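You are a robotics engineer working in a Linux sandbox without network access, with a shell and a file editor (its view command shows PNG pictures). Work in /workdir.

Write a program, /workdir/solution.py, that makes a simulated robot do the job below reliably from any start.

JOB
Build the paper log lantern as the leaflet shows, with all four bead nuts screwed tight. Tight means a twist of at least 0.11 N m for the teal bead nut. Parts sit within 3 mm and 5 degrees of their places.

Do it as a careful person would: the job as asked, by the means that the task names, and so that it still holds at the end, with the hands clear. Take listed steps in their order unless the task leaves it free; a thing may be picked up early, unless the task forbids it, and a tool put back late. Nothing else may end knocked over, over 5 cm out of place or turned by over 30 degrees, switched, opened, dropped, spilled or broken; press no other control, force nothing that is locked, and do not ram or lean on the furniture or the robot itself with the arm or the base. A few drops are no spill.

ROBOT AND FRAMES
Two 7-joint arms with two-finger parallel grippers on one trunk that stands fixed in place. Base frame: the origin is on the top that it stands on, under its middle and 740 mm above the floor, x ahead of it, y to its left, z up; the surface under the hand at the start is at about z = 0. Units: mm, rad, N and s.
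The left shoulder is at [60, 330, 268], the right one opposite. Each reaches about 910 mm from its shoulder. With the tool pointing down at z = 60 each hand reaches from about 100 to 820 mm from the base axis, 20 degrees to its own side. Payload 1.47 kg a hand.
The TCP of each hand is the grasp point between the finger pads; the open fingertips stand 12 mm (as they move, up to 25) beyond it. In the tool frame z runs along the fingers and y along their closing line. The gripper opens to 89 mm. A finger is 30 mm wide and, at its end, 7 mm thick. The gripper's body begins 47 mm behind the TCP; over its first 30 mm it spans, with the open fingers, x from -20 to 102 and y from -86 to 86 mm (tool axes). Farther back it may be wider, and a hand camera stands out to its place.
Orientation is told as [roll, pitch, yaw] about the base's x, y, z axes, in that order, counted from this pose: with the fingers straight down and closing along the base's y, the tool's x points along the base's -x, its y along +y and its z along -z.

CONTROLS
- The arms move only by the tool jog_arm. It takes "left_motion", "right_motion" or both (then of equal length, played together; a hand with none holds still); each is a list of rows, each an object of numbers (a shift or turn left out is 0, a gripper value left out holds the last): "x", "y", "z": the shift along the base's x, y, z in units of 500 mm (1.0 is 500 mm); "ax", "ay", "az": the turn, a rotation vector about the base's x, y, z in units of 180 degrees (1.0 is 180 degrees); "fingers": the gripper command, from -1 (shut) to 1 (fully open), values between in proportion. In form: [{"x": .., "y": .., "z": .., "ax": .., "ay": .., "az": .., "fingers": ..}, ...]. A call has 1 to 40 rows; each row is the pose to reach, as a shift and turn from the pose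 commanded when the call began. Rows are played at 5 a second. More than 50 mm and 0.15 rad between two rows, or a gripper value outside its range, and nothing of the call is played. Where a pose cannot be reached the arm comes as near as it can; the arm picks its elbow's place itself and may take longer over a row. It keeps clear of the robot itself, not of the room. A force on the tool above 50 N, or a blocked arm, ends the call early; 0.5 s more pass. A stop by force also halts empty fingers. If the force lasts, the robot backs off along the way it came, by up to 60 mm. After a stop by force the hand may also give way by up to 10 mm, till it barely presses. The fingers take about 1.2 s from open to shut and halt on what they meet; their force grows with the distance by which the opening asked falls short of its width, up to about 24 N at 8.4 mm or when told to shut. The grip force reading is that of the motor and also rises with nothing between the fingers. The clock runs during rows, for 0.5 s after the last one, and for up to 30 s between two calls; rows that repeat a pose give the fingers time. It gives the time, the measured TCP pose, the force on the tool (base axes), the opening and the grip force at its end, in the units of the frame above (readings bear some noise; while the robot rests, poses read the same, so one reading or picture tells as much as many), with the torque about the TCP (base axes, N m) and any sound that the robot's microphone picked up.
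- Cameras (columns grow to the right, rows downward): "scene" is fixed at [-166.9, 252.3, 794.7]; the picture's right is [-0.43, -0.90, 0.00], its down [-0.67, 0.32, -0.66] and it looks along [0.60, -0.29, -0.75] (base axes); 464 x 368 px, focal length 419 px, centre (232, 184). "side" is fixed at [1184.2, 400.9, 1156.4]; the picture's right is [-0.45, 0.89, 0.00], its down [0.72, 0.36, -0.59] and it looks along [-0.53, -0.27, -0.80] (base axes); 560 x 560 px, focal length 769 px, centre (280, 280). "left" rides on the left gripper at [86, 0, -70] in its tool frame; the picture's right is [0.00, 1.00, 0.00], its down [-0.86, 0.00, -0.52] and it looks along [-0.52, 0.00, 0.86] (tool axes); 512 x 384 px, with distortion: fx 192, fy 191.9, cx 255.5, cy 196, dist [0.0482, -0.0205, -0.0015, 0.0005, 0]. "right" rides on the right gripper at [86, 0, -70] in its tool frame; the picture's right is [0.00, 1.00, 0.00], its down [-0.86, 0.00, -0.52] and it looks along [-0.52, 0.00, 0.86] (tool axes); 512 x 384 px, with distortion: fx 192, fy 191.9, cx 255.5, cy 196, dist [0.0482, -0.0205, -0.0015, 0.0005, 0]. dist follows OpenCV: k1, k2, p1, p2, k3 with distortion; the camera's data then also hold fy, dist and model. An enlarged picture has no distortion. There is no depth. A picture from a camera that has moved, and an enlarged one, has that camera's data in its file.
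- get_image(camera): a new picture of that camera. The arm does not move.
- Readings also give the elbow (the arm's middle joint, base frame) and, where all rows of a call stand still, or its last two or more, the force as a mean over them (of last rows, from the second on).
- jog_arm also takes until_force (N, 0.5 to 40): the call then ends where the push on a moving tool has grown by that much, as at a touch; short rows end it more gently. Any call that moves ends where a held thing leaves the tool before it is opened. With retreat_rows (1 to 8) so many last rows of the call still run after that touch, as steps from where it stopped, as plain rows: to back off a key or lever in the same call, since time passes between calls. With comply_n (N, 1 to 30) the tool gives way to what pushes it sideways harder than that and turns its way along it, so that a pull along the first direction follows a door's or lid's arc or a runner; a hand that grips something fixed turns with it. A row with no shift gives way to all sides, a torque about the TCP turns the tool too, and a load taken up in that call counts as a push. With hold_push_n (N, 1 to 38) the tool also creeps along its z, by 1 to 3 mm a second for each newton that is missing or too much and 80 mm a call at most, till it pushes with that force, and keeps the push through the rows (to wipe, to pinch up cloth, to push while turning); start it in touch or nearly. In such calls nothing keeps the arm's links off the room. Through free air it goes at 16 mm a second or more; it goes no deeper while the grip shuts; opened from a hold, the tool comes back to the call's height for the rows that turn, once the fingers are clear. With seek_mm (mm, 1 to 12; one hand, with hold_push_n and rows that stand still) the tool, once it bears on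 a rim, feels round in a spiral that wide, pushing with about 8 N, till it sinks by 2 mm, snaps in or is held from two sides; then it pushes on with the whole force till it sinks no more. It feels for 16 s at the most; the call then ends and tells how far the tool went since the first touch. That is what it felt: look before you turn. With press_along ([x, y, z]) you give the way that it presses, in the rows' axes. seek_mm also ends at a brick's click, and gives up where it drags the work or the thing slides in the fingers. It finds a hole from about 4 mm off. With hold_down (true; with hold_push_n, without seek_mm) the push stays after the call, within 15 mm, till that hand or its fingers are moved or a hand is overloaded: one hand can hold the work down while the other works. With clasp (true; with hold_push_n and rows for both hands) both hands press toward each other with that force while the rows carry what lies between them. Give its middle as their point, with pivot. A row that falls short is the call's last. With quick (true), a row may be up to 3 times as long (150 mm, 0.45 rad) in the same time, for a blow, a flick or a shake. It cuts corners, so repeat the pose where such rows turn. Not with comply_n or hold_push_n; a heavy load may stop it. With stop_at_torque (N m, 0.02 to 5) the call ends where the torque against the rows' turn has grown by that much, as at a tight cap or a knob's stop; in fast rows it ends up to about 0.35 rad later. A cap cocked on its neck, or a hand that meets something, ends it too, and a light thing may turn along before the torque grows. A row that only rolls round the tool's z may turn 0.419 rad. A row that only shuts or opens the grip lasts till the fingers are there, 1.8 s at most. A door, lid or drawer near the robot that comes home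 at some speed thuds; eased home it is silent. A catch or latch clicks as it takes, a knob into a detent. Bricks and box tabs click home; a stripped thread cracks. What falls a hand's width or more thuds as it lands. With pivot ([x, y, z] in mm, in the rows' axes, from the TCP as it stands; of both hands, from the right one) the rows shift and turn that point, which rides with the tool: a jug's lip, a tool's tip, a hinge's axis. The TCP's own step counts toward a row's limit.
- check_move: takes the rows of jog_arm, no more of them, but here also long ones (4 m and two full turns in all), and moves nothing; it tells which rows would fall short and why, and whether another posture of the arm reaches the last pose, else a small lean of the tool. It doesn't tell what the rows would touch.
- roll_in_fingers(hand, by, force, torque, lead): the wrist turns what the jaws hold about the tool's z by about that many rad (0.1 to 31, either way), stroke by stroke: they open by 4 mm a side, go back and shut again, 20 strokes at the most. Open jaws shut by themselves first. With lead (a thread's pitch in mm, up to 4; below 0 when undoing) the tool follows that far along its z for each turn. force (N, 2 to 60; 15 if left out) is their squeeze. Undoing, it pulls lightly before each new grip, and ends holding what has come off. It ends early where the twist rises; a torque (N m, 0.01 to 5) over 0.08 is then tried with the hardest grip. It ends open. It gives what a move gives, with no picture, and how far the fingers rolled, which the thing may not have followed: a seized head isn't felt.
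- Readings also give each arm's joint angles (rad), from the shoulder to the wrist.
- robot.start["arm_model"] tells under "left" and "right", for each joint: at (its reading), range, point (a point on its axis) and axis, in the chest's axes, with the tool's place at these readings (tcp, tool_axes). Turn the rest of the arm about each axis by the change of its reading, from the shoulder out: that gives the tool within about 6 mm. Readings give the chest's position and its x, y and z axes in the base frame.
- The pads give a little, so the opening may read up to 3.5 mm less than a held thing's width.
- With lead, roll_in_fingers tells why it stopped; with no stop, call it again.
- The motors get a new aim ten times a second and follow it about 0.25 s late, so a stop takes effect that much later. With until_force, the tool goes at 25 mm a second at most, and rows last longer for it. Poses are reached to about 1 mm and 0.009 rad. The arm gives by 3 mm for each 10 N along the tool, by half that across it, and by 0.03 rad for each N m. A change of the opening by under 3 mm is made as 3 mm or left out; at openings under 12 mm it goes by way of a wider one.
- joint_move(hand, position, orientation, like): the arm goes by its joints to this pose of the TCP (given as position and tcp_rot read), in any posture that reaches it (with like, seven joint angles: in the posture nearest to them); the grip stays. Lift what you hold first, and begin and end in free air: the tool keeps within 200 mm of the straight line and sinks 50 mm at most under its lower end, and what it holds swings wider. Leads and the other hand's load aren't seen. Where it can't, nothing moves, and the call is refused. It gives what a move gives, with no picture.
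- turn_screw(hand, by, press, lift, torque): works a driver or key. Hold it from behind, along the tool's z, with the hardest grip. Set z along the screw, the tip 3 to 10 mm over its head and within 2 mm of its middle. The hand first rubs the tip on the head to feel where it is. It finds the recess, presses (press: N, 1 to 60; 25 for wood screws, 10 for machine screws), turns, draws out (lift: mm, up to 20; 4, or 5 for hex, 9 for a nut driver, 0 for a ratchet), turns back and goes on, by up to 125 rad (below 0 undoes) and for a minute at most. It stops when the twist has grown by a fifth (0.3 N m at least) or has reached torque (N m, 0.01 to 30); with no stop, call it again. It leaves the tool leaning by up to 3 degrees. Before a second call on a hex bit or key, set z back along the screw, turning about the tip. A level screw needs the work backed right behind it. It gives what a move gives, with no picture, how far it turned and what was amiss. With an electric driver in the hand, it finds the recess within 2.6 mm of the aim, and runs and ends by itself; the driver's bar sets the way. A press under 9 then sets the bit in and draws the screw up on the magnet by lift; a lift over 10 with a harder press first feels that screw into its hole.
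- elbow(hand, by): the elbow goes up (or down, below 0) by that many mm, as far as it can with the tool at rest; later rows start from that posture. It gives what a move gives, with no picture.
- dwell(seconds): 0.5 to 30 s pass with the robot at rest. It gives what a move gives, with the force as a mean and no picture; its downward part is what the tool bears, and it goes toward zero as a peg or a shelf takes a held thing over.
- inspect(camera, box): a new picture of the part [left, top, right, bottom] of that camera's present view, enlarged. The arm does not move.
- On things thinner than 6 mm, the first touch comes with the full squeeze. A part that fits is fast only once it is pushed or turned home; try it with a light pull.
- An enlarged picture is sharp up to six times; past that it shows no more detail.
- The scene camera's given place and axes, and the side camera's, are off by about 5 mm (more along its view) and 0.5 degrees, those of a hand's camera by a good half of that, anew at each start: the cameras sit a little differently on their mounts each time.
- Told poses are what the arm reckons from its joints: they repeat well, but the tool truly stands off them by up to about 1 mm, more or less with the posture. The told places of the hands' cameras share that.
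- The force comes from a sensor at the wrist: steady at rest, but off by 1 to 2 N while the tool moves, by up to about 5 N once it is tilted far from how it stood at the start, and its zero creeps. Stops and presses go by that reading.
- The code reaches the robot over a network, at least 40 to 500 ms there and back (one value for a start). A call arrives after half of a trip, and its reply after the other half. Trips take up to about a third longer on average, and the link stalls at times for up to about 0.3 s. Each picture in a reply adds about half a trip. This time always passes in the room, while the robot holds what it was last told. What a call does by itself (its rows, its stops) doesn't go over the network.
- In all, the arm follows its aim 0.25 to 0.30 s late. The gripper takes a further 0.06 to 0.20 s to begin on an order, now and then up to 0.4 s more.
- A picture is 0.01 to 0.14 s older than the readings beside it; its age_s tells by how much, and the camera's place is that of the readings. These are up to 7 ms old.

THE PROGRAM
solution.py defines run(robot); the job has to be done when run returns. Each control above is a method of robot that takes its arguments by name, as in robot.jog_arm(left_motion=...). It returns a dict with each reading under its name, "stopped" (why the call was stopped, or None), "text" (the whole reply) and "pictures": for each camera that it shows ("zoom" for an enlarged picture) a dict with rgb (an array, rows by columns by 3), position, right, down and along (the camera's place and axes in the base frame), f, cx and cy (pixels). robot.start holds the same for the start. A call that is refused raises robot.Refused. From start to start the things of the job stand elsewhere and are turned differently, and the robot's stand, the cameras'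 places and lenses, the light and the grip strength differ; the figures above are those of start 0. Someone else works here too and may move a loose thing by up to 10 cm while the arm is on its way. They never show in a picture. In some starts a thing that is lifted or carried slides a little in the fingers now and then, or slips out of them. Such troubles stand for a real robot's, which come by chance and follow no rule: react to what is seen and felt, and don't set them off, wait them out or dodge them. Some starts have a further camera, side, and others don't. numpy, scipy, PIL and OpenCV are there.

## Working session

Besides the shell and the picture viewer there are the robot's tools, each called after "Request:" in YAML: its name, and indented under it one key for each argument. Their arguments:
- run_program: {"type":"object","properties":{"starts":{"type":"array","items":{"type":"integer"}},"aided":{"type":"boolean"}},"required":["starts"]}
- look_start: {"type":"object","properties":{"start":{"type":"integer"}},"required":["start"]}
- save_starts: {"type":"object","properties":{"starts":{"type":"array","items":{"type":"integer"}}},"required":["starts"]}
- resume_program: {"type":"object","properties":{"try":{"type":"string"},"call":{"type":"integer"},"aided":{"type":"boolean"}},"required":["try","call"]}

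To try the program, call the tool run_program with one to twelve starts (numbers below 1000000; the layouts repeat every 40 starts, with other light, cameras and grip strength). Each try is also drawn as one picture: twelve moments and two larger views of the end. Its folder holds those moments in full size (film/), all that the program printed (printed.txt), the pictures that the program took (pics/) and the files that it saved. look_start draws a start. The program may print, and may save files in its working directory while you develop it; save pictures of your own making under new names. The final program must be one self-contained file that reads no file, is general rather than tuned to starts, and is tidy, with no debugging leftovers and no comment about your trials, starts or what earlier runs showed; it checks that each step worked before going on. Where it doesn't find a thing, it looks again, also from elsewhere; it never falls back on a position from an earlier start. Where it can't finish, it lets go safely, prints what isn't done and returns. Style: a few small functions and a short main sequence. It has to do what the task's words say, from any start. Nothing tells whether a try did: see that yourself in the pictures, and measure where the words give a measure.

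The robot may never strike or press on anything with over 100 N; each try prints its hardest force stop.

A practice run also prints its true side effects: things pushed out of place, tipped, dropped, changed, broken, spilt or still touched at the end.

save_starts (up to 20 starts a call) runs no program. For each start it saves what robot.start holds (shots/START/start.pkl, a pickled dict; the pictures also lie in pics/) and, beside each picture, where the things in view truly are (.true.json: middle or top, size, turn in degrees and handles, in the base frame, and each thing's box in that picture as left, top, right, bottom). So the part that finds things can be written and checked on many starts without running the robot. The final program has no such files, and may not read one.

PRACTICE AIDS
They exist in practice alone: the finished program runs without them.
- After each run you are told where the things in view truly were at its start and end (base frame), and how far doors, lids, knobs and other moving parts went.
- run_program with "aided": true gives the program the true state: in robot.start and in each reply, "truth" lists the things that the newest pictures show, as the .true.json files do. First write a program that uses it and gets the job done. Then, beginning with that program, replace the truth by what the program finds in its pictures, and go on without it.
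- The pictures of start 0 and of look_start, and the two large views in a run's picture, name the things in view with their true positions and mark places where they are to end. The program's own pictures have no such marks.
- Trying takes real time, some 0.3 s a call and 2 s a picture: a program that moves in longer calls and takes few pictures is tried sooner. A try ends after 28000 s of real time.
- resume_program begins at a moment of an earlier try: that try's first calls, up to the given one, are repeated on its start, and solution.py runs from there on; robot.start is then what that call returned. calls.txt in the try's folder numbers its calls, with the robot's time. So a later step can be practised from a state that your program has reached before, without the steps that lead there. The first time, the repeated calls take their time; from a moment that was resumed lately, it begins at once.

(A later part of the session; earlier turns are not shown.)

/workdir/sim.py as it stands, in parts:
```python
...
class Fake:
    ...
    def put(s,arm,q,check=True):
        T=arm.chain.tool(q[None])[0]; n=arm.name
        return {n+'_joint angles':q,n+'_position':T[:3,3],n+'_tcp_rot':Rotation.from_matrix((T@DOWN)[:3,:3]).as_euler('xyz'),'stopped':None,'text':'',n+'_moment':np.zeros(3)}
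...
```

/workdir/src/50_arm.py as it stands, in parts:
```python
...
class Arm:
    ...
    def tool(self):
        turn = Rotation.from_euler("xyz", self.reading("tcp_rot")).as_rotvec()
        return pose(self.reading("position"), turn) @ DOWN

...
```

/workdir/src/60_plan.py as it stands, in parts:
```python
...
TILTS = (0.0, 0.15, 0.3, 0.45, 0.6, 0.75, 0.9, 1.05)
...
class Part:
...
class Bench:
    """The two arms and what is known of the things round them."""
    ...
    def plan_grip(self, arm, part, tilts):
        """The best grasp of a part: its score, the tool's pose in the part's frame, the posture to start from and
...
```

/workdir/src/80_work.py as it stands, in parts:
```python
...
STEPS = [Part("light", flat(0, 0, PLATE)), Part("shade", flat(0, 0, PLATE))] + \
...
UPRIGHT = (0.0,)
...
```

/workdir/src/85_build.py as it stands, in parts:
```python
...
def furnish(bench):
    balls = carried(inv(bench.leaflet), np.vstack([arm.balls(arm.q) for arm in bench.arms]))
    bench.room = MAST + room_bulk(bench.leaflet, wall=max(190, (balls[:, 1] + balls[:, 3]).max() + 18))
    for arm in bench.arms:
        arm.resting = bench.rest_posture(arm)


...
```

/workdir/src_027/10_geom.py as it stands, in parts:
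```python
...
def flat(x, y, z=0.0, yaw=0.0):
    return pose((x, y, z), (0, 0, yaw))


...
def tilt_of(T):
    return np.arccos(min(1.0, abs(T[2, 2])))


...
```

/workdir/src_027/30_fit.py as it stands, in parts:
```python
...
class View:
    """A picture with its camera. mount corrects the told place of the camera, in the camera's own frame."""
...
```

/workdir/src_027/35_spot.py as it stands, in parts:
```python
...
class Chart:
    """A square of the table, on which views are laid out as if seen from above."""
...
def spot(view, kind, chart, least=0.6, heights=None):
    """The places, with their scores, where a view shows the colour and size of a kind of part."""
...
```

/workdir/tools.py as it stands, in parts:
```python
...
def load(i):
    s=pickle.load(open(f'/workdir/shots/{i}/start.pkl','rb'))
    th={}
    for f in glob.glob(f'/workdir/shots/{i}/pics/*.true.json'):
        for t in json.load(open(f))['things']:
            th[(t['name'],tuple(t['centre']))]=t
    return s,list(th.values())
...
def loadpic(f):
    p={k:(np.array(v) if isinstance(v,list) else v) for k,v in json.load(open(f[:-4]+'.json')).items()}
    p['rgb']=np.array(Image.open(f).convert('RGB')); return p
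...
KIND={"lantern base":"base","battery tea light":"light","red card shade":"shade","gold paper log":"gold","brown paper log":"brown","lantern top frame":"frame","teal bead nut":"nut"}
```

```bash
cd /workdir && cat src/80_work.py src/85_build.py; cat trace.py; cat build.sh
```

```text
# ---------------------------------------------------------------- handling parts

STEPS = [Part("light", flat(0, 0, PLATE)), Part("shade", flat(0, 0, PLATE))] + \
        [Part(("gold", "brown")[layer % 2], flat(0, 0, PLATE + layer * LOG, layer % 2 * np.pi / 2) @ flat(0, side))
         for layer in range(4) for side in (PITCH, -PITCH)] + \
        [Part("frame", flat(0, 0, PLATE + 4 * LOG))] + \
        [Part("nut", flat(x, y, PLATE + 4 * LOG + FRAME)) for x, y in CORNERS]
SHADE_TOP = PLATE + 60
THREAD = 90.0   # the height of a nut's foot as its thread begins
HOVER = 190.0       # the tool's height while it waits over the base
CRAMPED = 260.0     # nearer to a shoulder than this, neither arm can work on the base
UPRIGHT = (0.0,)


def grips(arm, kind):
    return -3 < arm.opening - GRIPS[kind][0] < 4 and arm.reading("finger_force") > 4


def check_grip(arm):
    if not grips(arm, arm.held.kind):
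        raise Trouble(f"the {NAMES[arm.held.kind]} is not in the fingers")


def pick(bench, arm, part, tilts):
    """Take a part from the table."""
    bench.rest(bench.other(arm))
    arm.fingers(open_width(part.kind))
    for looks in range(4):
        plan = bench.plan_grip(arm, part, tilts)
        if not plan:
            raise Trouble(f"the {NAMES[part.kind]} is out of this hand's reach")
        if looks and np.abs(plan[2] - arm.q).max() < 0.15:
            break
        bench.travel(arm, plan[2])
        part = glance(bench, arm, part)
    _, G, _, skew = plan
    arm.fingers(open_width(part.kind, skew))
    arm.move(backed(part.T @ G, 70))
    measure(bench, arm, part)
    arm.move(backed(part.T @ G, 40))
    arm.move(part.T @ G, 4.0, until_force=5)
    arm.fingers(GRIPS[part.kind][0] - (4 if part.kind == "shade" else 10))
    if not grips(arm, part.kind):
        arm.fingers(open_width(part.kind, skew))
        raise Trouble(f"the fingers did not shut on the {NAMES[part.kind]}")
    bench.loose.remove(part)
    G = flat(G[0, 3], 0, arm.tool[2, 3] - (part.T @ G)[2, 3], -skew) @ shifted(G, x=-G[0, 3])
    arm.held = Part(part.kind, righted(part, G) if part.roll else inv(G) @ flat(0, 0, 0, yaw_of(G) * (part.kind not in OBLONG)))
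    arm.move(backed(arm.aim, HIGH), 15.0)
    check_grip(arm)


def distances(places, arm):
    return np.linalg.norm(places[..., :2] - arm.chain.shoulder[:2], axis=-1)


def free_places(bench, arm, taker):
    """Clear places for a held part, ahead of the mast and in easy reach of both arms; the best first."""
    kind = arm.held.kind
    places = apply(bench.leaflet, block(np.arange(-450, 451, 25), np.arange(-530, -70, 25), [0]))
    others = MAST + [obstacle for part in bench.parts() for obstacle in part.bulk]
    balls = np.c_[places + (0, 0, 8), np.full(len(places), np.hypot(*FOOTPRINTS[kind][1:3]))]
    room = clearance(balls[:, None], others)
    usable = (room > (-25 if kind in OBLONG else 10)) & (places[:, 0] > (220 if kind == "base" else 130))
    for each in bench.arms:
        usable &= distances(places, each) > (CRAMPED + 20 if kind == "base" else 180)
    strain = sum(np.maximum(0, np.abs(distances(places, each) - 450) - 110) for each in {arm, taker})
    scores = np.minimum(room, 45) - 0.2 * strain - 0.02 * np.linalg.norm(places - arm.tool[:3, 3], axis=1)
    return places[usable][np.argsort(-scores[usable])[:60]]


def plan_rest_place(bench, arm, takers):
    """A place for the held part, from which one of the takers can lift it with an upright hand; and a posture over it."""
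    kind = arm.held.kind
    load = np.vstack([hand_balls(open_width(kind)), carried(arm.held.T, part_balls(kind) + (0, 0, 12, 10))])
    for taker in takers:
        for x, y, _ in free_places(bench, arm, taker):
            places = np.array([flat(x, y, 0, yaw) for yaw in np.arange(12) * np.pi / 6])
            plan = bench.choose(arm, places @ inv(arm.held.T), load, bench.obstacles())
            if plan and (kind == "base" or bench.plan_grip(taker, Part(kind, places[plan[1]]), UPRIGHT)):
                return Part(kind, places[plan[1]]), plan[2]
    raise Trouble(f"there is no place to put the {NAMES[kind]} down")


def set_down(bench, arm, takers):
    part, q = plan_rest_place(bench, arm, takers)
    bench.travel(arm, q)
    check_grip(arm)
    goal = part.T @ inv(arm.held.T)
    arm.move(backed(goal, 40), 10.0, until_force=6)
    arm.jog(goal, 2.5, until_force=4)
    arm.fingers(open_width(part.kind))
    arm.held, part.trust = None, 1.0
    bench.loose.append(part)
    arm.move(backed(arm.aim, HIGH), 15.0)


def heights(step):
    """How high a part's foot is where it can first touch the lantern, and where it is let go.
    Logs slide the last of the way, since the fingers don't fit between them and the shade."""
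    seat = step.T[2, 3]
    return {"light": (PLATE + 4, seat), "shade": (PLATE + 4, seat), "frame": (ROD_TOP, seat),
            "nut": (ROD_TOP, THREAD)}.get(step.kind, (ROD_TOP, SHADE_TOP + 1))


def plan_stroke(bench, arm, step):
    """The postures, in the order of tightening, of the widest clear turn of the hand round a nut."""
    q, found = arm.chain.postures(np.array([bench.base.T @ step.T @ flat(0, 0, 30, yaw) @ DOWN for yaw in (0, 3)]), 0.0)
    q = np.c_[np.tile(q[found.argmax(), :6], (25, 1)), np.linspace(-2.4, 2.4, 25) * arm.chain.signs[6]]
    clear = found.any() & (bench.gaps(arm, q, HAND_BALLS, bench.obstacles()) > 2)
    runs = [np.append(clear[k:], False).argmin() for k in range(len(q))]
    return q[np.argmax(runs):][:max(runs)]


def plan_place(bench, arm, step):
    """The best way to bring a part to its place: score, the part's pose on the base, the posture to start from."""
    held = arm.held.T if arm.held else inv(grasps(step.kind, UPRIGHT)[0])
    yaws = np.arange(0, 6.2, np.pi if step.kind in OBLONG else np.pi / 12)
    if step.kind == "nut":
        stroke = plan_stroke(bench, arm, step)
        if len(stroke) < 9:
            return None
        yaws = [yaw_of(inv(bench.base.T) @ tool @ held) for tool in arm.chain.tool(stroke[:-5][:8])]
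    places = np.array([shifted(step.T, z=heights(step)[1] - step.T[2, 3]) @ flat(0, 0, 0, yaw) for yaw in yaws])
    goals = bench.base.T @ places @ inv(held)
    found = bench.choose(arm, goals, hand_balls(GRIPS[step.kind][0] + 8), bench.obstacles(), rise=HOVER - goals[0, 2, 3])
    return found and (found[0], places[found[1]], found[2])


def able_arms(bench, step):
    arms = [arm for arm in bench.arms if plan_place(bench, arm, step)]
    if not arms:
        raise Trouble("no hand reaches the base")
    return arms


def take(bench, parts, arms, tilts):
    """Pick up whichever of the parts one of the arms can grip best. Gives that arm; None if there is no grip."""
    plans = [(plan[0] + 2 * (not arm.rests), arm, part)
             for part in parts for arm in arms for plan in [bench.plan_grip(arm, part, tilts)] if plan]
    if not plans:
        return None
    _, arm, part = max(plans, key=lambda plan: plan[0])
    LOG_("FETCH", part.kind, arm.name, part.T[:2, 3], part.roll, len(tilts))
    pick(bench, arm, part, tilts)
    return arm


def neighbours(bench, parts):
    """The loose parts that lie close enough to these to be in the fingers' way."""
    bulks = [obstacle for part in parts for obstacle in part.bulk]
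    return [other for other in bench.trusted() if other not in parts and
            clearance(carried(other.T @ other.lie, part_balls(other.kind)), bulks) < 25]


def fetch(bench, step):
    """Get a part for a step into a hand that can fit it.
    One that lies awkwardly, or else a neighbour that is in the way, is first put down elsewhere."""
    builders = able_arms(bench, step)
    for _ in range(4):
        parts = [part for part in bench.trusted() if part.kind == step.kind]
        arm = take(bench, [part for part in parts if not part.roll], builders, UPRIGHT)
        if arm:
            return arm
        arm = take(bench, parts, bench.arms, TILTS) or take(bench, neighbours(bench, parts), bench.arms, TILTS)
        if not arm:
            break
        set_down(bench, arm, sorted(builders, key=lambda builder: builder is not arm))
    raise Trouble(f"no hand reaches a {NAMES[step.kind]}")


# ---------------------------------------------------------------- building

def hover(bench, arm, step):
    """Bring a hand over the place of a step. Gives the turn that the part is to have on the base."""
    plan = plan_place(bench, arm, step)
    if not plan:
        raise Trouble("the base is out of reach")
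    bench.rest(bench.other(arm))
    bench.travel(arm, plan[2])
    return yaw_of(plan[1])


def overlook(bench, arm, step):
    """Measure the base from where the hand's camera sees the rods past the fingers and their load."""
    if step.kind != "nut":
        over = bench.base.T[:3, 3] - 45 * (step.kind == "frame" and bool(arm.held)) * arm.aim[:3, 0]
        arm.jog(shifted(arm.aim, *(over - arm.aim[:3, 3])[:2]))
    if not measure_base(bench, arm):
        raise Trouble("the base is not where it was seen")


def height_of_load(arm):
    check_grip(arm)
    return (arm.tool @ arm.held.T)[2, 3]


def insert(bench, arm, step):
    """Bring the held part down into its seat or onto its rods, feeling for the way in if it bears on a rim."""
    entry, release = heights(step)
    seated = release + (3.0 if step.kind == "nut" else 1.8)

    def goal(z):
        return bench.base.T @ flat(*step.T[:2, 3], z, yaw) @ inv(arm.held.T)

    for _ in range(4):
        yaw = hover(bench, arm, step)
        check_grip(arm)
        overlook(bench, arm, step)
        measure_held(arm)
        arm.move(goal(height_of_load(arm)))
        arm.move(goal(ROD_TOP + 8), 12.0)
        above, weight = arm.aim, -arm.reading("contact_force")[2]
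        if arm.jog(goal(entry + 4), 4.0, until_force=6):
            arm.jog(goal(release - 0.5), 1.2, until_force=4)
        LOG_("   seat", step.kind, round(height_of_load(arm) - release, 2))
        if abs(height_of_load(arm) - entry - 1) < 2.8:
            arm.jog(arm.aim, hold_push_n=4, seek_mm=3)
            arm.aim = arm.tool
            LOG_("   seek", round(height_of_load(arm) - release, 2), [v for k, v in arm.readings.items() if arm.name + " tool went" in k])
        if seated < height_of_load(arm) < entry - 1.8:
            arm.jog(shifted(arm.aim, z=release - height_of_load(arm)), 1.2, until_force=10)
            LOG_("   push", round(height_of_load(arm) - release, 2))
        if height_of_load(arm) < seated:
            return
        below = arm.aim
        arm.move(shifted(below, z=above[2, 3] - below[2, 3]), 4.0)
        if -arm.reading("contact_force")[2] > weight + 1.5:     # the lantern hangs on the part, so it is in after all
            LOG_("   caught")
            return arm.move(shifted(below, z=1), 2.0)
        arm.move(shifted(arm.aim, z=HOVER - arm.aim[2, 3]), 8.0)
    bench.base.trust = 0.0
    raise Trouble(f"the {NAMES[step.kind]} does not go in")


def let_go(arm, kind, height=HOVER):
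    """Open the fingers a little and lift them off the part."""
    arm.fingers(GRIPS[kind][0] + 8)
    arm.held = None
    arm.jog(shifted(arm.aim, z=height - arm.aim[2, 3]), 10.0)


def tighten(arm, idle):
    """Turn a seated nut on in short steps till it has twice borne a twist well over the one asked for.
    The hand bears down more and more, so that the lantern does not turn along."""
    twists = [0.0, 0.0]
    while len(twists) < 10 and np.mean(sorted(twists)[-2:]) < 0.175:
        arm.play(np.array([0, 0, -0.5]), arm.aim[:3, 2] * 0.12, 2)
        twists.append(arm.reading("moment")[2] - idle)
    LOG_("   twists", round(idle, 2), arm.reading("contact_force")[2], np.round(twists[2:], 2).tolist())
    return np.mean(sorted(twists)[-2:]) > 0.14


def screw(bench, arm, step, nut):
    """Run a nut down its rod, stroke by stroke, and tighten it. The fingertips stay well over the frame."""
    first, last = plan_stroke(bench, arm, step)[[0, -1], 6] * arm.chain.signs[6]
    axis = np.r_[nut[:2, 3], step.T[2, 3] + 5 + tip_depth(GRIPS["nut"][0])]
    arm.roll(1.0)
    let_go(arm, "nut", arm.aim[2, 3] + 8)
    arm.aim, seated = arm.tool, False
    for _ in range(int(60 / (last - first)) + 3):
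        arm.move(flat(*axis, yaw_of(arm.aim @ DOWN)) @ DOWN, 10.0)
        arm.roll(first - arm.spin)
        idle = arm.reading("moment")[2]
        arm.fingers(0)
        if not grips(arm, "nut"):
            break
        arm.jog(shifted(arm.aim, z=-2.5 if seated else -1))
        if seated and tighten(arm, idle):
            return
        if not seated:
            arm.roll(last - arm.spin, stop_at_torque=0.08)
        seated = not seated and bool(arm.readings["stopped"])
        LOG_("   turned", arm.spin - first, seated)
        arm.fingers(GRIPS["nut"][0] + 8)
    raise Trouble("the bead nut does not come tight")


def sighting(bench, arm, step, least_share, rises=(0,)):
    """Where the hand's camera shows the part of a step in its place, or so much higher; None if it does not."""
    overlook(bench, arm, step)
    fits = []
    for rise in rises:
        part = Part(step.kind, shifted(bench.base.T @ step.T, z=rise))
        T, share = locate(close_view(arm, part, bench.parts()), part, 2.5)
        LOG_("   CONFIRM", step.kind, rise, round(share, 2), round(apart(T, part.T), 1))
        fits += [(share, T)] * int(share > least_share and apart(T, part.T) < 3.5)
    return max(fits, key=lambda fit: fit[0])[1] if fits else None


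def press_home(bench, arm, step):
    """Feel for a log's top with shut fingers, which frees one that hangs on the rods. Tells whether it is down."""
    top = bench.base.T @ flat(*step.T[:2, 3] * 1.05, step.T[2, 3] + LOG + tip_depth(0))
    goal = flat(*top[:3, 3], yaw_of(arm.aim @ DOWN)) @ DOWN
    arm.fingers(0)
    arm.move(shifted(goal, z=arm.aim[2, 3] - goal[2, 3]))
    arm.jog(shifted(goal, z=-6), 4.0, until_force=10)
    high = arm.tool[2, 3] - goal[2, 3]
    LOG_("   pressed", high)
    arm.move(shifted(arm.aim, z=HOVER - arm.aim[2, 3]), 10.0)
    return abs(high) < 3.5


def record(bench, arm, step):
    """Count a step as done. From then on its part belongs to the base."""
    bench.built.append(step)
    if step.kind == "light":
        bench.base.T = along_grain(close_view(arm, bench.base, bench.parts()), bench.base.T)


def add_part(bench, step):
    """Do one step of the leaflet. A part that is missed on the table may be in its place already."""
    place = None
    if step.kind in missing(bench):
        arm = able_arms(bench, step)[0]
        arm.fingers(open_width(step.kind))
        hover(bench, arm, step)
        place = sighting(bench, arm, step, 0.6, (0, 3, 6) if step.kind == "nut" else (0,))
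    if place is None:
        if step.kind in missing(bench):
            survey(bench)
        arm = fetch(bench, step)
        insert(bench, arm, step)
        place = arm.tool @ arm.held.T
    if step.kind == "nut":
        screw(bench, arm, step, place)
    let_go(arm, step.kind)
    if sighting(bench, arm, step, 0.45) is None and not (step.kind in LOGS and press_home(bench, arm, step)):
        raise Trouble(f"the {NAMES[step.kind]} does not sit in its place")
    record(bench, arm, step)


# ---------------------------------------------------------------- getting ready, and going on after a trouble

def find_room(bench):
    """Find the leaflet, which tells how the table and the walls stand, and from that where the arms can wait."""
    views = [wide_view(bench, camera) for camera in bench.cameras]
    bench.leaflet, score = spot_leaflet(views, Chart((350, 0), 700, 8))
    LOG_("leaflet", score)
    if score < 2.5:
        for arm in bench.arms:
            arm.roll(1.5 if arm.spin < 1.2 else -3.9)
        raise Trouble("the leaflet is not in view")
    for view in views:
        note(bench, view, whole_table(bench), 0.5)
    furnish(bench)


def furnish(bench):
    balls = carried(inv(bench.leaflet), np.vstack([arm.balls(arm.q) for arm in bench.arms]))
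    bench.room = MAST + room_bulk(bench.leaflet, wall=max(190, (balls[:, 1] + balls[:, 3]).max() + 18))
    for arm in bench.arms:
        arm.resting = bench.rest_posture(arm)


def loose_base(bench):
    if missing(bench):
        survey(bench)
    bases = [part for part in bench.trusted() if part.kind == "base"]
    if not bases:
        raise Trouble("the base is nowhere to be seen")
    return max(bases, key=lambda part: part.trust)


def prepare(bench):
    """Find the parts, calibrate the hands' cameras and, if the base has no room round it, carry it off by a rod."""
    base = loose_base(bench)
    for arm in bench.arms:
        if arm.mount is UNKNOWN:
            calibrate(bench, arm, base)
    arms = sorted(bench.arms, key=lambda arm: distances(base.T[:3, 3], arm))
    carriers = [arm for arm in arms if bench.plan_grip(arm, base, TILTS)]
    if distances(base.T[:3, 3], arms[0]) < CRAMPED and carriers:
        pick(bench, carriers[0], base, TILTS)
        set_down(bench, carriers[0], arms)
    bench.base = loose_base(bench)
    bench.loose = [part for part in bench.loose if part.kind != "base"]


def recover(bench):
    """Lift the hands, find the base again if it has moved, and put down what the hands still hold."""
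    for arm in bench.arms:
        if arm.held and not grips(arm, arm.held.kind):
            arm.held = None
        if not arm.held and arm.reading("finger_force") > 4:
            arm.fingers(arm.opening + 8)
        if arm.aim[2, 3] < 170:
            arm.jog(backed(arm.aim, HOVER - arm.aim[2, 3]), 10.0)
    if bench.base and not bench.base.trust:
        find_base(bench)
    for arm in bench.arms:
        if arm.held:
            set_down(bench, arm, [arm, bench.other(arm)])


def withdraw(bench):
    for arm in bench.arms:
        bench.rest(arm)


def attempt(bench, task, *arguments, after_trouble=False):
    """Try a task till it works, a few times at most. Tells whether it did."""
    for count in range(10):
        for arm in bench.arms if count % 5 == 0 else ():
            arm.shunned.clear()
        try:
            if after_trouble:
                recover(bench)
            task(bench, *arguments)
            return True
        except Trouble as trouble:
            print("trouble:", trouble)
            LOG_("TROUBLE", trouble)
            after_trouble = True
    return False


def run(robot):
    bench = Bench(robot)
    done = attempt(bench, find_room) and attempt(bench, prepare) and all(attempt(bench, add_part, step) for step in STEPS)
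    attempt(bench, withdraw, after_trouble=not done)
    print("the lantern is built" if done else "not done: " + ", ".join(NAMES[s.kind] for s in STEPS[len(bench.built):]))


import os
def LOG_(*a):
    with open("trace.txt", "a") as f:
        print(*a, file=f)


def TRACE(arm, control, arguments, reply):
    n = arm.name
    rows = arguments.get(n + "_motion")
    what = f"{len(rows)} rows to {np.round([rows[-1].get(k, 0) * 500 for k in 'xyz'], 1)} f={rows[-1].get('fingers')}" if rows else ""
    opts = {k: v for k, v in arguments.items() if not k.endswith("_motion") and k not in ("hand", "like", "position", "orientation")}
    extra = {k: v for k, v in reply.items() if not k.startswith(("left_", "right_", "chest", "time_s", "stopped", "text", "pict", "truth", "left joints", "right joints"))}
    LOG_(f"  [{reply.get('time_s')}] {n[0]} {control} {what} {opts or ''} -> {reply.get('stopped') or ''} p={reply.get(n + '_position')} r={reply.get(n + '_tcp_rot')} F={reply.get(n + '_contact_force')} M={reply.get(n + '_moment')} w={reply.get(n + '_grip_width')}/{reply.get(n + '_finger_force')} {extra or ''}")


SHOWN = [0]
def SHOW(tag, view, part, T, share):
    if part.roll and share < 0.6:
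        return
    SHOWN[0] += 1
    d = inv(part.T) @ T
    LOG_(f"  #{SHOWN[0]} {tag} {part.kind}{part.roll or ''} share={share:.2f} at {T[:3, 3].round(1)} yaw={np.degrees(yaw_of(T)):.1f} moved {d[:3, 3].round(2)} {np.degrees(Rotation.from_matrix(d[:3, :3]).as_rotvec()).round(1)}")
    im = view.rgb.copy()
    for u in edge_profiles(view, part.pieces, T, 1.)[2]:
        cv2.circle(im, tuple(int(v) for v in u.round()), 1, (255, 0, 255), -1)
    os.makedirs("fits", exist_ok=True)
    import pickle
    pickle.dump(dict(tag=tag, kind=part.kind, T0=part.T, T=T, share=share, pieces=part.pieces, view={**view.__dict__, "rgb": cv2.imencode(".jpg", view.rgb[..., ::-1], [1, 97])[1]}), open(f"fits/{SHOWN[0]:03d}.pkl", "wb"))
    cv2.imwrite(f"fits/{SHOWN[0]:03d}_{tag}_{part.kind}.jpg", im[..., ::-1])


_recover = recover
def recover(bench):
    for arm in bench.arms:
        if arm.aim[2, 3] < 400:
            truth = bench.robot.get_image(camera=arm.name).get("truth")
            if truth:
                LOG_("   TRUTH", [(t["name"][-9:], t.get("centre"), t.get("yaw"), t.get("tilt")) for t in truth if t.get("tilt") or np.hypot(*(t.get("centre", [0, 0])[:2] - arm.aim[:2, 3])) < 200])
    _recover(bench)
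#!/bin/bash
# development build: sources + tracing + an optional experiment that overrides run
cd /workdir; cat src/*.py trace.py $1 > solution.py; python -m py_compile solution.py
```

```bash
cd /workdir && ls runs | tail -14; cat runs/030_start118/printed.txt | head -30; grep -n "FETCH\|TROUBLE\|TRUTH" runs/030_start118/trace.txt | cut -c1-260 | tail -40
```

```text
029_start72
029_start74
030_start101
030_start106
030_start113
030_start118
030_start122
030_start75
030_start79
030_start80
030_start85
030_start88
030_start89
030_start91
trouble: the arm did not get to its place (stopped (right hand): the held thing left the tool; the commanded pose is now the measured one)
trouble: no hand reaches a gold log
trouble: no hand reaches a gold log
trouble: no hand reaches a gold log
trouble: no hand reaches a gold log
trouble: no hand reaches a gold log
trouble: no hand reaches a gold log
trouble: no hand reaches a gold log
trouble: no hand reaches a gold log
trouble: no hand reaches a gold log
not done: gold log, gold log, brown log, brown log, top frame, bead nut, bead nut, bead nut, bead nut
39:FETCH light right [130.15223689 100.15223689] 0.0 1
79:FETCH shade right [ 486.55020244 -231.62660998] 0.0 1
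109:FETCH gold right [306.15223689  40.15223689] 0.0 1
145:FETCH gold right [186.15223689 -49.84776311] 0.0 1
178:FETCH brown right [ 414.15223689 -423.84776311] 0.0 1
206:FETCH brown right [ 621.55020244 -294.62660998] 0.0 1
235:FETCH gold right [318.15223689 -79.84776311] 0.0 1
247:TROUBLE the arm did not get to its place (stopped (right hand): the held thing left the tool; the commanded pose is now the measured one)
248:   TRUTH [('paper log', [395.0, -185.0, 15.0], -2.0, 90), ('top frame', [410.0, -131.0, 30.0], -38.0, 0), (' bead nut', [281.0, -61.0, 11.0], -37.0, 0)]
281:TROUBLE no hand reaches a gold log
329:TROUBLE no hand reaches a gold log
370:TROUBLE no hand reaches a gold log
413:TROUBLE no hand reaches a gold log
448:TROUBLE no hand reaches a gold log
496:TROUBLE no hand reaches a gold log
537:TROUBLE no hand reaches a gold log
580:TROUBLE no hand reaches a gold log
644:TROUBLE no hand reaches a gold log
```

```bash
cd /workdir && cat runs/030_start113/printed.txt | head -20; grep -n "FETCH\|TROUBLE\|TRUTH" runs/030_start113/trace.txt | cut -c1-260 | tail -20; cat sim.py; cat t23.py; cat tools.py | head -80
```

```text
trouble: the gold log is not in the fingers
trouble: no hand reaches a gold log
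trouble: no hand reaches a gold log
trouble: no hand reaches a gold log
trouble: no hand reaches a gold log
trouble: no hand reaches a gold log
trouble: no hand reaches a gold log
trouble: no hand reaches a gold log
trouble: no hand reaches a gold log
trouble: no hand reaches a gold log
not done: gold log, brown log, brown log, top frame, bead nut, bead nut, bead nut, bead nut
45:FETCH light left [274.82844479 523.12477852] 0.0 1
77:FETCH shade left [262.82844479 -64.87522148] 0.0 1
109:FETCH gold left [538.82844479 235.12477852] 0.0 1
137:FETCH gold left [469.82844479 343.12477852] 0.0 1
164:FETCH brown left [246.82844479 159.12477852] 0.0 1
194:FETCH brown right [ 96.82844479 135.12477852] 0.0 8
216:FETCH brown left [218.42682841 -46.18125343] 0.0 1
250:FETCH gold left [604.82844479 418.12477852] 0.0 1
279:FETCH gold left [658.82844479 301.12477852] 0.0 1
289:TROUBLE the gold log is not in the fingers
290:   TRUTH [('paper log', [657.0, 297.0, 159.0], 65.0, 0)]
325:TROUBLE no hand reaches a gold log
371:TROUBLE no hand reaches a gold log
412:TROUBLE no hand reaches a gold log
457:TROUBLE no hand reaches a gold log
494:TROUBLE no hand reaches a gold log
540:TROUBLE no hand reaches a gold log
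581:TROUBLE no hand reaches a gold log
626:TROUBLE no hand reaches a gold log
677:TROUBLE no hand reaches a gold log
from tools import *; from dbg import *
import time,sys
g=src(); L=pickle.load(open('leaf.pkl','rb'))
log=[]
g.update(LOG_=lambda *a: log.append(a) if a[0] in('FETCH','TROUBLE') else None, TRACE=lambda *a:None, SHOW=lambda *a:None, OFFSET=np.zeros(2))
g.update(glance=lambda b,a,p:p, measure=lambda *a:None, measure_base=lambda *a:True, measure_held=lambda *a:None, calibrate=lambda *a:None,
  grips=lambda *a:True, tighten=lambda *a:True, along_grain=lambda v,T:T, close_view=lambda *a:None, locate=lambda v,p,r=0:(p.T,1.), survey=lambda b:None, print=lambda *a:None)
globals().update({k:v for k,v in g.items() if k not in('print','__builtins__')})
class Fake:
    class Refused(Exception): pass
    def __init__(s,start): s.start=start; s.calls=0; s.worst=(99,); s.r={}
    def put(s,arm,q,check=True):
        T=arm.chain.tool(q[None])[0]; n=arm.name
        return {n+'_joint angles':q,n+'_position':T[:3,3],n+'_tcp_rot':Rotation.from_matrix((T@DOWN)[:3,:3]).as_euler('xyz'),'stopped':None,'text':'',n+'_moment':np.zeros(3)}
    def joint_move(s,hand,like,**k):
        s.calls+=1; return s.put(s.b.arms[hand=='right'],np.array(like))
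    def jog_arm(s,left_motion=None,right_motion=None,**k):
        s.calls+=1
        arm=s.b.arms[left_motion is None]; rows=left_motion or right_motion; q=arm.q[None]; T0=arm.tool; out={}
        for r in rows[::4]+rows[-1:]:
            T=pose(T0[:3,3]+500*np.array([r[c] for c in 'xyz']),np.pi*np.array([r['a'+c] for c in 'xyz'])); T[:3,:3]=T[:3,:3]@T0[:3,:3]
            q2,ok=arm.chain.solve(T[None],q,12)
            if not ok[0] or arm.chain.room(q2)[0]<-0.05: log.append(('IKFAIL',arm.name,T[:3,3].round(),q2.round(1))); break
            q=q2
        if 'fingers' in rows[0]: out[arm.name+'_grip_width']=max((rows[0]['fingers']+1)*44.35,0)
        out.update(s.put(arm,q[0]))
        if 'stop_at_torque' in k: out['stopped']='torque'
        return out
def simulate(i,jitter=0):
    s,th=load(i); f=Fake(s); b=f.b=Bench(f); b.leaflet=L[i]; log.clear(); rng=np.random.default_rng(i+jitter)
    for t in th:
        p=Part(KIND[t['name']],flat(*t['centre'][:2],0,np.radians(t['yaw']))); b.loose.append(p); p.trust=1
    furnish(b)
    for a in b.arms: b.readings.update(f.put(a,a.q)); a.aim=a.tool
    miss=missing(b); n=len(th)
    steps=[x for k,x in enumerate(STEPS)]
    g['missing']=lambda b:[]
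    old=[p for p in b.loose if p.kind=='base'][0].T
    attempt(b,withdraw); ok=attempt(b,prepare)
    for st in STEPS:
        if not ok: break
        if not any(p.kind==st.kind for p in b.loose): b.built.append(st); continue
        ok=attempt(b,add_part,st)
    return b,ok,old,miss
if __name__=='__main__':
  for i in eval(sys.argv[1]):
    t0=time.time(); b,ok,old,miss=simulate(i)
    seq=''.join((a[2][0].upper() if a[4]>1 else a[2][0]) for a in log if a[0]=='FETCH')
    print(i,'OK' if ok else 'FAIL at %d'%len(b.built),seq,'base',old[:2,3].round(),b.base and apart(old,b.base.T)>5 and b.base.T[:2,3].round(),miss,b.robot.calls,round(time.time()-t0),sorted({str(a[1:]) for a in log if a[0]!='FETCH'})[:4],flush=True)
from sim import *
s,th=load(79); f=Fake(s); b=f.b=Bench(f); b.leaflet=L[39]
for t in th:
    p=Part(KIND[t['name']],flat(*t['centre'][:2],0,np.radians(t['yaw']))); b.loose.append(p); p.trust=1
furnish(b)
s0,_=load(39)
print(s['right_position'], s0['right_position'], s['right_joint angles'], L[39][:2,3], np.degrees(yaw_of(L[39])))
for a in b.arms: b.readings.update(f.put(a,a.q)); a.aim=a.tool
b.rest(b.arms[0]); arm=b.arms[1]; q=arm.resting; chain=arm.chain
print('rest',q.round(2), chain.tool(q[None])[0][:3,3].round())
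hand=hand_balls(arm.opening); obstacles=b.obstacles()
def gap(*route):
    way = np.vstack([np.linspace(a, c, 16) for a, c in zip(route, route[1:])])
    return b.gaps(arm, way, hand, obstacles, b.other(arm).q).min().round(1)
print(gap(arm.q,arm.q),gap(q,q),gap(arm.q,q))
for first, last in zip(*[[chain.lifted(end)] + [chain.raised(end[0], end[6], reach) for reach in (380, 260)] for end in (arm.q, q)]):
    print(first.round(2), gap(first,first), gap(arm.q,first), [gap(arm.q,*r) for r in [[first, q], [last, q], [first, last, q], [first, np.r_[last[:6], first[6]], last, q]]])
import pickle, json, glob, numpy as np
def load(i):
    s=pickle.load(open(f'/workdir/shots/{i}/start.pkl','rb'))
    th={}
    for f in glob.glob(f'/workdir/shots/{i}/pics/*.true.json'):
        for t in json.load(open(f))['things']:
            th[(t['name'],tuple(t['centre']))]=t
    return s,list(th.values())
import cv2
def project(p,P):
    P=np.asarray(P,float); d=P-p['position']
    x=d@p['right']; y=d@p['down']; z=d@p['along']
    z=np.where(z>1,z,np.nan)
    x=x/z;y=y/z
    if 'dist' in p:
        k1,k2,p1,p2,k3=p['dist']; r2=x*x+y*y
        k=1+k1*r2+k2*r2*r2+k3*r2**3
        k=np.where(r2<3.2,k,np.nan)
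        x,y=x*k+2*p1*x*y+p2*(r2+2*x*x), y*k+p1*(r2+2*y*y)+2*p2*x*y
    return np.stack([p['f']*x+p['cx'],p.get('fy',p['f'])*y+p['cy']],-1)
def topdown(p,z=0,x0=-200,x1=1000,y0=-750,y1=750,res=3):
    X,Y=np.meshgrid(np.arange(x1,x0,-res),np.arange(y1,y0,-res),indexing='ij')
    uv=project(p,np.stack([X,Y,0*X+z],-1)).astype(np.float32)
    uv=np.nan_to_num(uv,nan=-10)
    return cv2.remap(p['rgb'],uv[...,0]-.5,uv[...,1]-.5,cv2.INTER_LINEAR)
from PIL import Image
def loadpic(f):
    p={k:(np.array(v) if isinstance(v,list) else v) for k,v in json.load(open(f[:-4]+'.json')).items()}
    p['rgb']=np.array(Image.open(f).convert('RGB')); return p
def ray(p,uv):
    uv=np.asarray(uv,float)
    x=(uv[...,0]-p['cx'])/p['f']; y=(uv[...,1]-p['cy'])/p.get('fy',p['f'])
    if 'dist' in p:
        q=cv2.undistortPoints(np.stack([x,y],-1).reshape(-1,1,2),np.eye(3),np.array(p['dist'],float)).reshape(uv.shape); x,y=q[...,0],q[...,1]
    return x[...,None]*p['right']+y[...,None]*p['down']+p['along']
def onplane(p,uv,z=0):
    d=ray(p,uv); return p['position']+d*((z-p['position'][2])/d[...,2])[...,None]
def montage(fs,out,n=3,size=None):
    ims=[Image.open(f).convert('RGB') if isinstance(f,str) else Image.fromarray(f) for f in fs]
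    if size: ims=[im.resize((size,int(size*im.size[1]/im.size[0])),Image.LANCZOS) for im in ims]
    w=max(i.size[0] for i in ims); h=max(i.size[1] for i in ims)
    M=Image.new('RGB',(w*min(n,len(ims)),h*((len(ims)+n-1)//n)))
    for i,im in enumerate(ims): M.paste(im,((i%n)*w,(i//n)*h))
    M.save(out)
def grid_on(p,O,a,b,ra,rb,res=.25,step=10):
    A,B=np.meshgrid(np.arange(ra[0],ra[1],res),np.arange(rb[0],rb[1],res))
    uv=np.nan_to_num(project(p,O+A[...,None]*a+B[...,None]*b),nan=-9).astype(np.float32)
    im=cv2.remap(p['rgb'],uv[...,0]-.5,uv[...,1]-.5,cv2.INTER_LINEAR)
    im=(255*(im/255.)**.6).astype(np.uint8)
    for t in range(int(np.ceil(ra[0]/step))*step,ra[1],step):
        u=int((t-ra[0])/res); im[:,u]=im[:,u]*.6+np.array([100,0,0]); cv2.putText(im,str(t),(u+1,10),0,.3,(0,0,255))
    for t in range(int(np.ceil(rb[0]/step))*step,rb[1],step):
        u=int((t-rb[0])/res); im[u]=im[u]*.6+np.array([100,0,0]); cv2.putText(im,str(t),(0,u-1),0,.3,(0,0,255))
    return im
KIND={"lantern base":"base","battery tea light":"light","red card shade":"shade","gold paper log":"gold","brown paper log":"brown","lantern top frame":"frame","teal bead nut":"nut"}
```

```bash
cd /workdir && sed -n 235,285p runs/030_start118/trace.txt | cut -c1-230; ls runs/030_start118/pics | tail -8; ls runs/030_start118
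```

```text
FETCH gold right [318.15223689 -79.84776311] 0.0 1
  [414.6] r jog_arm 2 rows to [0. 0. 0.] f=None  ->  p=[391.9, -703.2, 190.3] r=[0.0, 0.0, 2.621] F=[0.7, 0.1, 0.4] M=[-0.01, 0.11, -0.02] w=29.3/0.2 
  [417.4] r joint_move   ->  p=[490.1, -346.9, 190.5] r=[-0.004, 0.001, -3.011] F=[0.2, 0.0, 0.6] M=[0.0, 0.04, -0.01] w=29.3/0.0 
  [420.1] r joint_move   ->  p=[319.0, -80.1, 176.7] r=[0.0, 0.003, -2.356] F=[0.4, 0.2, 0.5] M=[-0.02, 0.07, -0.01] w=29.3/0.2 
  [422.2] r jog_arm 2 rows to [0. 0. 0.] f=None  ->  p=[319.0, -80.2, 176.7] r=[0.0, 0.003, -2.356] F=[0.5, 0.1, 0.4] M=[-0.01, 0.08, -0.02] w=29.3/0.1 
  [424.5] r jog_arm 4 rows to [  0.  -0. -80.] f=None  ->  p=[317.6, -79.7, 96.4] r=[0.0, 0.0, -2.356] F=[0.6, 0.1, 0.6] M=[-0.02, 0.1, -0.01] w=29.3/0.1 
  #38 locate gold share=1.00 at [317.3 -80.7  -0. ] yaw=44.3 moved [-1.22 -0.05 -0.  ] [ 0.  -0.  -0.7]
  [426.2] r jog_arm 2 rows to [ -0.8  -0.9 -30. ] f=None  ->  p=[317.5, -80.7, 66.6] r=[0.0, 0.002, -2.367] F=[0.4, -0.1, 0.5] M=[0.02, 0.08, -0.01] w=29.3/0.0 
  [429.2] r jog_arm 11 rows to [  0.   0. -40.] f=None {'until_force': 5} ->  p=[317.5, -80.8, 27.0] r=[0.0, 0.002, -2.367] F=[0.4, 0.2, 0.7] M=[-0.03, 0.07, -0.01] w=29.3/0.1 
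  [430.9] r jog_arm 2 rows to [0. 0. 0.] f=None  ->  p=[317.4, -80.9, 27.1] r=[0.0, 0.002, -2.367] F=[0.4, 0.3, 0.7] M=[-0.03, 0.06, -0.01] w=18.0/21.0 
  [433.9] r jog_arm 10 rows to [  0.   0. 150.] f=None  ->  p=[317.6, -80.5, 176.9] r=[0.0, 0.002, -2.367] F=[0.8, 0.2, -0.1] M=[-0.03, 0.12, -0.02] w=18.0/21.3 
  [435.7] r joint_move   -> stopped (right hand): the held thing left the tool; the commanded pose is now the measured one p=[389.7, -152.0, 181.3] r=[-0.012, -0.004, -2.846] F=[0.5, 0.1, 0.3] M=[-0.01, 0.09, -0.02] w=8.1/0.0 
TROUBLE the arm did not get to its place (stopped (right hand): the held thing left the tool; the commanded pose is now the measured one)
   TRUTH [('paper log', [395.0, -185.0, 15.0], -2.0, 90), ('top frame', [410.0, -131.0, 30.0], -38.0, 0), (' bead nut', [281.0, -61.0, 11.0], -37.0, 0)]
  [437.7] r jog_arm 2 rows to [0. 0. 0.] f=None  ->  p=[389.5, -151.7, 181.3] r=[-0.012, -0.004, -2.846] F=[0.5, 0.0, 0.4] M=[-0.01, 0.09, -0.02] w=28.4/0.0 
  [439.9] r joint_move   ->  p=[466.9, -408.7, 188.2] r=[-0.009, -0.006, 2.246] F=[0.7, 0.3, 0.5] M=[-0.05, 0.11, -0.02] w=28.1/0.0 
  [442.3] r joint_move   ->  p=[351.5, -678.4, 189.6] r=[-0.002, -0.002, 1.053] F=[0.5, -0.3, 0.5] M=[0.04, 0.09, -0.01] w=28.1/0.0 
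  [444.3] r jog_arm 2 rows to [ 40.7 -23.4   0. ] f=None  ->  p=[389.8, -703.4, 190.9] r=[-0.002, -0.002, 1.053] F=[0.7, -0.1, 0.2] M=[0.01, 0.12, -0.01] w=28.4/0.1 
  #39 locate base share=0.73 at [ 391.1 -703.3   -0. ] yaw=59.7 moved [ 0.09 -0.03 -0.  ] [ 0.  -0.  -0.4]
  #40 locate gold share=0.42 at [ 350.7 -683.2   46. ] yaw=60.0 moved [-2.91 -1.8  -0.  ] [ 0.  -0.   0.2]
   CONFIRM gold 0 0.42 3.4
  [447.2] r joint_move   ->  p=[127.8, -782.4, 310.1] r=[-0.03, -0.024, 1.103] F=[0.4, 0.0, 0.4] M=[0.01, 0.08, -0.01] w=28.1/0.0 
  [449.7] r joint_move   ->  p=[-98.8, -675.9, 419.6] r=[0.0, 0.0, 1.145] F=[0.3, 0.3, 0.6] M=[-0.05, 0.06, -0.01] w=28.1/0.0 
  [464.6] l joint_move   ->  p=[161.7, -120.1, 419.9] r=[0.0, 0.005, -2.089] F=[0.0, -0.1, -0.9] M=[0.01, 0.01, 0.0] w=88.7/0.2 
  [470.9] l joint_move   ->  p=[283.1, -139.9, 420.3] r=[0.002, 0.004, 2.014] F=[0.1, 0.2, -0.8] M=[-0.03, 0.01, 0.0] w=88.7/0.1 
  [476.2] l joint_move   ->  p=[288.4, 204.9, 419.8] r=[0.0, -0.004, 2.642] F=[0.0, 0.1, -0.7] M=[-0.03, 0.0, 0.01] w=88.7/0.0 
  [479.3] r joint_move   ->  p=[256.5, -615.2, 423.1] r=[-0.002, -0.003, 1.38] F=[0.6, -0.1, 0.4] M=[0.01, 0.1, -0.02] w=28.1/0.1 
  [481.5] r joint_move   ->  p=[370.7, -306.6, 423.3] r=[-0.004, -0.005, 1.625] F=[0.2, 0.2, -0.1] M=[-0.03, 0.03, -0.01] w=28.4/0.0 
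  [484.3] r joint_move   ->  p=[182.6, -78.3, 419.7] r=[-0.002, -0.005, 1.859] F=[0.4, 0.3, 0.2] M=[-0.04, 0.06, -0.02] w=28.1/0.0 
  [491.2] r joint_move   ->  p=[374.7, -332.5, 420.1] r=[0.002, 0.002, 3.133] F=[0.6, -0.2, 0.3] M=[0.01, 0.11, -0.02] w=28.1/0.1 
  [496.4] r joint_move   ->  p=[246.2, -623.0, 421.3] r=[0.0, 0.005, 2.138] F=[0.6, 0.3, 0.1] M=[-0.06, 0.11, -0.01] w=28.1/0.1 
  [498.6] r joint_move   ->  p=[-98.7, -675.2, 419.5] r=[-0.003, 0.002, 1.138] F=[0.9, 0.0, 0.4] M=[0.0, 0.14, -0.03] w=28.4/0.2 
  [503.2] l joint_move   ->  p=[377.0, -81.9, 420.3] r=[-0.002, -0.002, -0.171] F=[0.1, 0.2, -0.7] M=[-0.03, 0.02, 0.0] w=88.7/0.1 
  [511.3] l joint_move   ->  p=[226.0, -162.5, 419.9] r=[0.0, 0.002, 3.098] F=[0.1, 0.2, -0.9] M=[-0.04, 0.02, 0.01] w=88.7/0.0 
  [516.6] l joint_move   ->  p=[149.9, 86.6, 420.0] r=[0.002, 0.0, 3.131] F=[0.5, -0.1, -0.7] M=[0.01, 0.08, 0.0] w=88.7/0.1 
  [520.2] l joint_move   ->  p=[-64.2, -133.9, 420.1] r=[-0.002, -0.005, 0.112] F=[0.1, -0.1, -0.8] M=[0.0, 0.01, 0.01] w=88.7/0.0 
  [526.1] l joint_move   ->  p=[126.4, 58.5, 420.4] r=[0.0, 0.004, 1.806] F=[0.2, 0.1, -0.8] M=[-0.02, 0.03, 0.0] w=88.7/0.0 
  [530.9] l joint_move   ->  p=[287.8, 205.3, 420.5] r=[0.0, 0.0, 2.639] F=[0.5, 0.0, -0.9] M=[-0.01, 0.07, 0.0] w=88.7/0.0 
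  [534.2] r joint_move   ->  p=[285.8, -720.8, 430.1] r=[0.0, -0.002, -2.994] F=[0.3, -0.1, -0.3] M=[0.02, 0.07, -0.02] w=28.1/0.1 
  [536.6] r joint_move   ->  p=[577.7, -378.4, 419.6] r=[0.0, -0.003, -0.836] F=[0.2, 0.0, 0.1] M=[0.0, 0.05, -0.02] w=28.1/0.0 
  [544.6] r joint_move   ->  p=[359.4, -558.8, 419.4] r=[-0.002, -0.002, 1.288] F=[0.3, 0.1, -0.1] M=[-0.03, 0.06, -0.01] w=28.1/0.1 
  [549.3] r joint_move   ->  p=[358.7, -559.6, 569.2] r=[-0.003, 0.0, 1.29] F=[0.2, 0.1, 0.1] M=[-0.03, 0.05, -0.01] w=28.4/0.0 
  [551.5] r joint_move   ->  p=[391.2, -237.9, 572.9] r=[-0.009, -0.002, 3.019] F=[0.5, -0.1, 0.1] M=[0.01, 0.1, -0.02] w=28.1/0.1 
  [553.5] r joint_move   ->  p=[171.2, -38.8, 573.8] r=[-0.005, 0.004, -1.532] F=[0.0, -0.5, -0.1] M=[0.06, 0.02, -0.01] w=28.4/0.1 
  [556.4] r joint_move   ->  p=[105.2, 47.3, 419.8] r=[0.0, 0.0, -1.69] F=[0.2, 0.0, 0.0] M=[-0.01, 0.04, -0.02] w=28.1/0.0 
  [557.7] r joint_move   ->  p=[112.7, 113.7, 420.3] r=[0.0, -0.002, -1.69] F=[0.3, -0.3, 0.1] M=[0.02, 0.06, -0.02] w=28.1/0.0 
TROUBLE no hand reaches a gold log
  [561.8] r jog_arm 2 rows to [0. 0. 0.] f=None  ->  p=[112.7, 113.5, 420.5] r=[0.0, 0.0, -1.69] F=[0.4, 0.0, 0.1] M=[-0.01, 0.08, -0.02] w=28.1/0.2 
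  [563.7] r joint_move   ->  p=[99.8, -73.5, 420.4] r=[-0.002, 0.0, -1.726] F=[0.0, -0.1, 0.5] M=[0.01, 0.02, -0.02] w=28.1/0.0 
  [565.5] r joint_move   ->  p=[335.9, -124.3, 359.0] r=[-0.009, -0.006, -2.902] F=[0.5, -0.5, 0.2] M=[0.07, 0.06, -0.03] w=28.1/0.2 
  [568.1] r joint_move   ->  p=[467.6, -377.7, 281.0] r=[-0.002, -0.005, 2.213] F=[0.6, -0.3, -0.4] M=[0.02, 0.1, -0.03] w=28.1/0.1 
801_left.json
801_left.png
808_right.json
808_right.png
813_right.json
813_right.png
820_right.json
820_right.png
calls.txt
film
film.png
fits
pics
printed.txt
solution.py
trace.txt
```

```bash
cd /workdir && cat dbg.py; ls shots | tr '\n' ' '; ls runs/030_start118/pics | head -40 | tr '\n' ' '; python -c "
from tools import *
s,th=load(38)
for t in th: print(t['name'],t['centre'],t['yaw'])
"
```

```text
import glob,sys
def src(*names):
    g={}
    exec(compile(''.join(open(f).read() for f in sorted(glob.glob('/workdir/src/*.py')) if not names or f.split('/')[-1][:2] in names),'sol','exec'),g)
    return g
def draw(g,view,pieces,T,others=(),k=2,im=None):
    import cv2,numpy as np
    if im is None: im=cv2.resize(view.rgb,None,fx=k,fy=k,interpolation=cv2.INTER_CUBIC)
    pts,nr,uv,sc,st=g['edge_profiles'](view,pieces,T,others,1.)
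    for u in uv: cv2.circle(im,tuple(int(v) for v in ((u+.5)*k-.5).round()),1,(255,0,255),-1)
    return im
0 1 10 11 12 13 14 15 16 17 18 19 2 20 21 22 23 24 25 26 27 28 29 3 30 31 32 33 34 35 36 37 38 39 4 5 6 7 79 8 9 000_left.json 000_left.png 000_right.json 000_right.png 000_scene.json 000_scene.png 000_side.json 000_side.png 001_scene.json 001_scene.png 002_right.json 002_right.png 003_left.json 003_left.png 004_side.json 004_side.png 008_scene.json 008_scene.png 009_right.json 009_right.png 010_left.json 010_left.png 012_side.json 012_side.png 015_zoom.json 015_zoom.png 019_zoom.json 019_zoom.png 021_zoom.json 021_zoom.png 027_zoom.json 027_zoom.png 030_zoom.json 030_zoom.png 032_zoom.json 032_zoom.png 037_right.json 037_right.png 040_zoom.json 040_zoom.png lantern base [298.0, -267.0, 48.0] -45.0
battery tea light [125.0, 102.0, 18.0] 41.0
red card shade [487.0, -229.0, 30.0] 41.0
gold paper log [170.0, -190.0, 8.0] -131.0
gold paper log [318.0, -80.0, 8.0] 45.0
brown paper log [231.0, -478.0, 8.0] -69.0
brown paper log [622.0, -295.0, 8.0] -166.0
gold paper log [188.0, -48.0, 8.0] 35.0
gold paper log [310.0, 40.0, 8.0] 117.0
brown paper log [541.0, -388.0, 8.0] -31.0
brown paper log [414.0, -425.0, 8.0] -77.0
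lantern top frame [410.0, -131.0, 30.0] -38.0
teal bead nut [281.0, -61.0, 11.0] -37.0
teal bead nut [186.0, 41.0, 11.0] -20.0
teal bead nut [568.0, -567.0, 11.0] -41.0
teal bead nut [448.0, -570.0, 11.0] 110.0
```

```bash
cd /workdir && cat > t24.py <<'E'
from sim import *
s,th=load(38); f=Fake(s); b=f.b=Bench(f); b.leaflet=L[38]
for t in th:
    if t['centre'][:2] in ([170,-190],[231,-478],[541,-388],[410,-131]) or 'nut' in t['name']:
        p=Part(KIND[t['name']],flat(*t['centre'][:2],0,np.radians(t['yaw']))); b.loose.append(p); p.trust=1
furnish(b)
b.base=Part('base',flat(391,-703,0,np.radians(60))); b.built=STEPS[:6]
for a in b.arms: b.readings.update(f.put(a,a.resting)); a.aim=a.tool
p=[p for p in b.loose if p.kind=='gold'][0]
for a in b.arms:
    print(a.name,a.chain.shoulder.round(),a.tool[:3,3].round())
    for tilts in (UPRIGHT,TILTS):
        r=b.plan_grip(a,p,tilts); print('  ',r and (r[0],tilt_of(r[1]),r[3]))
import glob
for fn in sorted(glob.glob('runs/030_start118/pics/*.png')):
    n=int(fn.split('/')[-1][:3])
    if 'zoom' in fn or n>260: continue
    v=View(loadpic(fn))
    r=[(T[:2,3].round().tolist(),round(float(sc),2)) for T,sc in spot(v,'gold',Chart((200,-190),200,4))]
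    print(fn.split('/')[-1],r)
E
python t24.py
```

```text
left [ 60. 330. 268.] [288. 205. 420.]
   (np.float64(10.443401094545985), np.float64(0.0), 0.0)
   (np.float64(10.443401094545985), np.float64(0.0), 0.0)
right [  60. -330.  268.] [ -98. -676.  420.]
   None
   (np.float64(5.433306178143677), np.float64(0.3000000000000001), 0.0)
000_left.png [([312.0, -82.0], 0.9), ([180.0, -50.0], 0.84), ([168.0, -190.0], 0.77)]
000_right.png [([320.0, -82.0], 0.96)]
000_scene.png [([188.0, -34.0], 0.91), ([168.0, -178.0], 0.9), ([320.0, -66.0], 0.9)]
000_side.png [([320.0, -70.0], 0.94), ([192.0, -38.0], 0.93), ([172.0, -182.0], 0.89)]
001_scene.png [([188.0, -34.0], 0.91), ([168.0, -178.0], 0.9), ([320.0, -66.0], 0.9)]
002_right.png [([320.0, -82.0], 0.96)]
003_left.png [([312.0, -82.0], 0.9), ([188.0, -46.0], 0.84), ([168.0, -190.0], 0.76)]
004_side.png [([320.0, -70.0], 0.94), ([192.0, -38.0], 0.94), ([172.0, -182.0], 0.9)]
008_scene.png [([188.0, -34.0], 0.93), ([320.0, -66.0], 0.92), ([168.0, -178.0], 0.91)]
009_right.png []
010_left.png [([324.0, -82.0], 0.92), ([196.0, -50.0], 0.86), ([176.0, -194.0], 0.85)]
012_side.png [([320.0, -70.0], 0.94), ([192.0, -38.0], 0.93), ([172.0, -182.0], 0.9)]
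037_right.png [([192.0, -50.0], 0.92), ([172.0, -190.0], 0.91)]
067_right.png [([180.0, -50.0], 0.74)]
106_right.png [([172.0, -190.0], 0.95), ([168.0, -66.0], 0.69)]
138_right.png [([316.0, -78.0], 0.92), ([184.0, -50.0], 0.88)]
141_right.png [([316.0, -78.0], 0.91), ([184.0, -50.0], 0.87)]
143_right.png [([316.0, -78.0], 0.9), ([188.0, -46.0], 0.87)]
145_right.png [([316.0, -78.0], 0.91), ([184.0, -50.0], 0.88)]
178_right.png [([188.0, -50.0], 0.88), ([312.0, -82.0], 0.86), ([168.0, -190.0], 0.85)]
210_right.png [([320.0, -82.0], 0.88)]
238_right.png [([320.0, -82.0], 0.9), ([360.0, -106.0], 0.64)]
```

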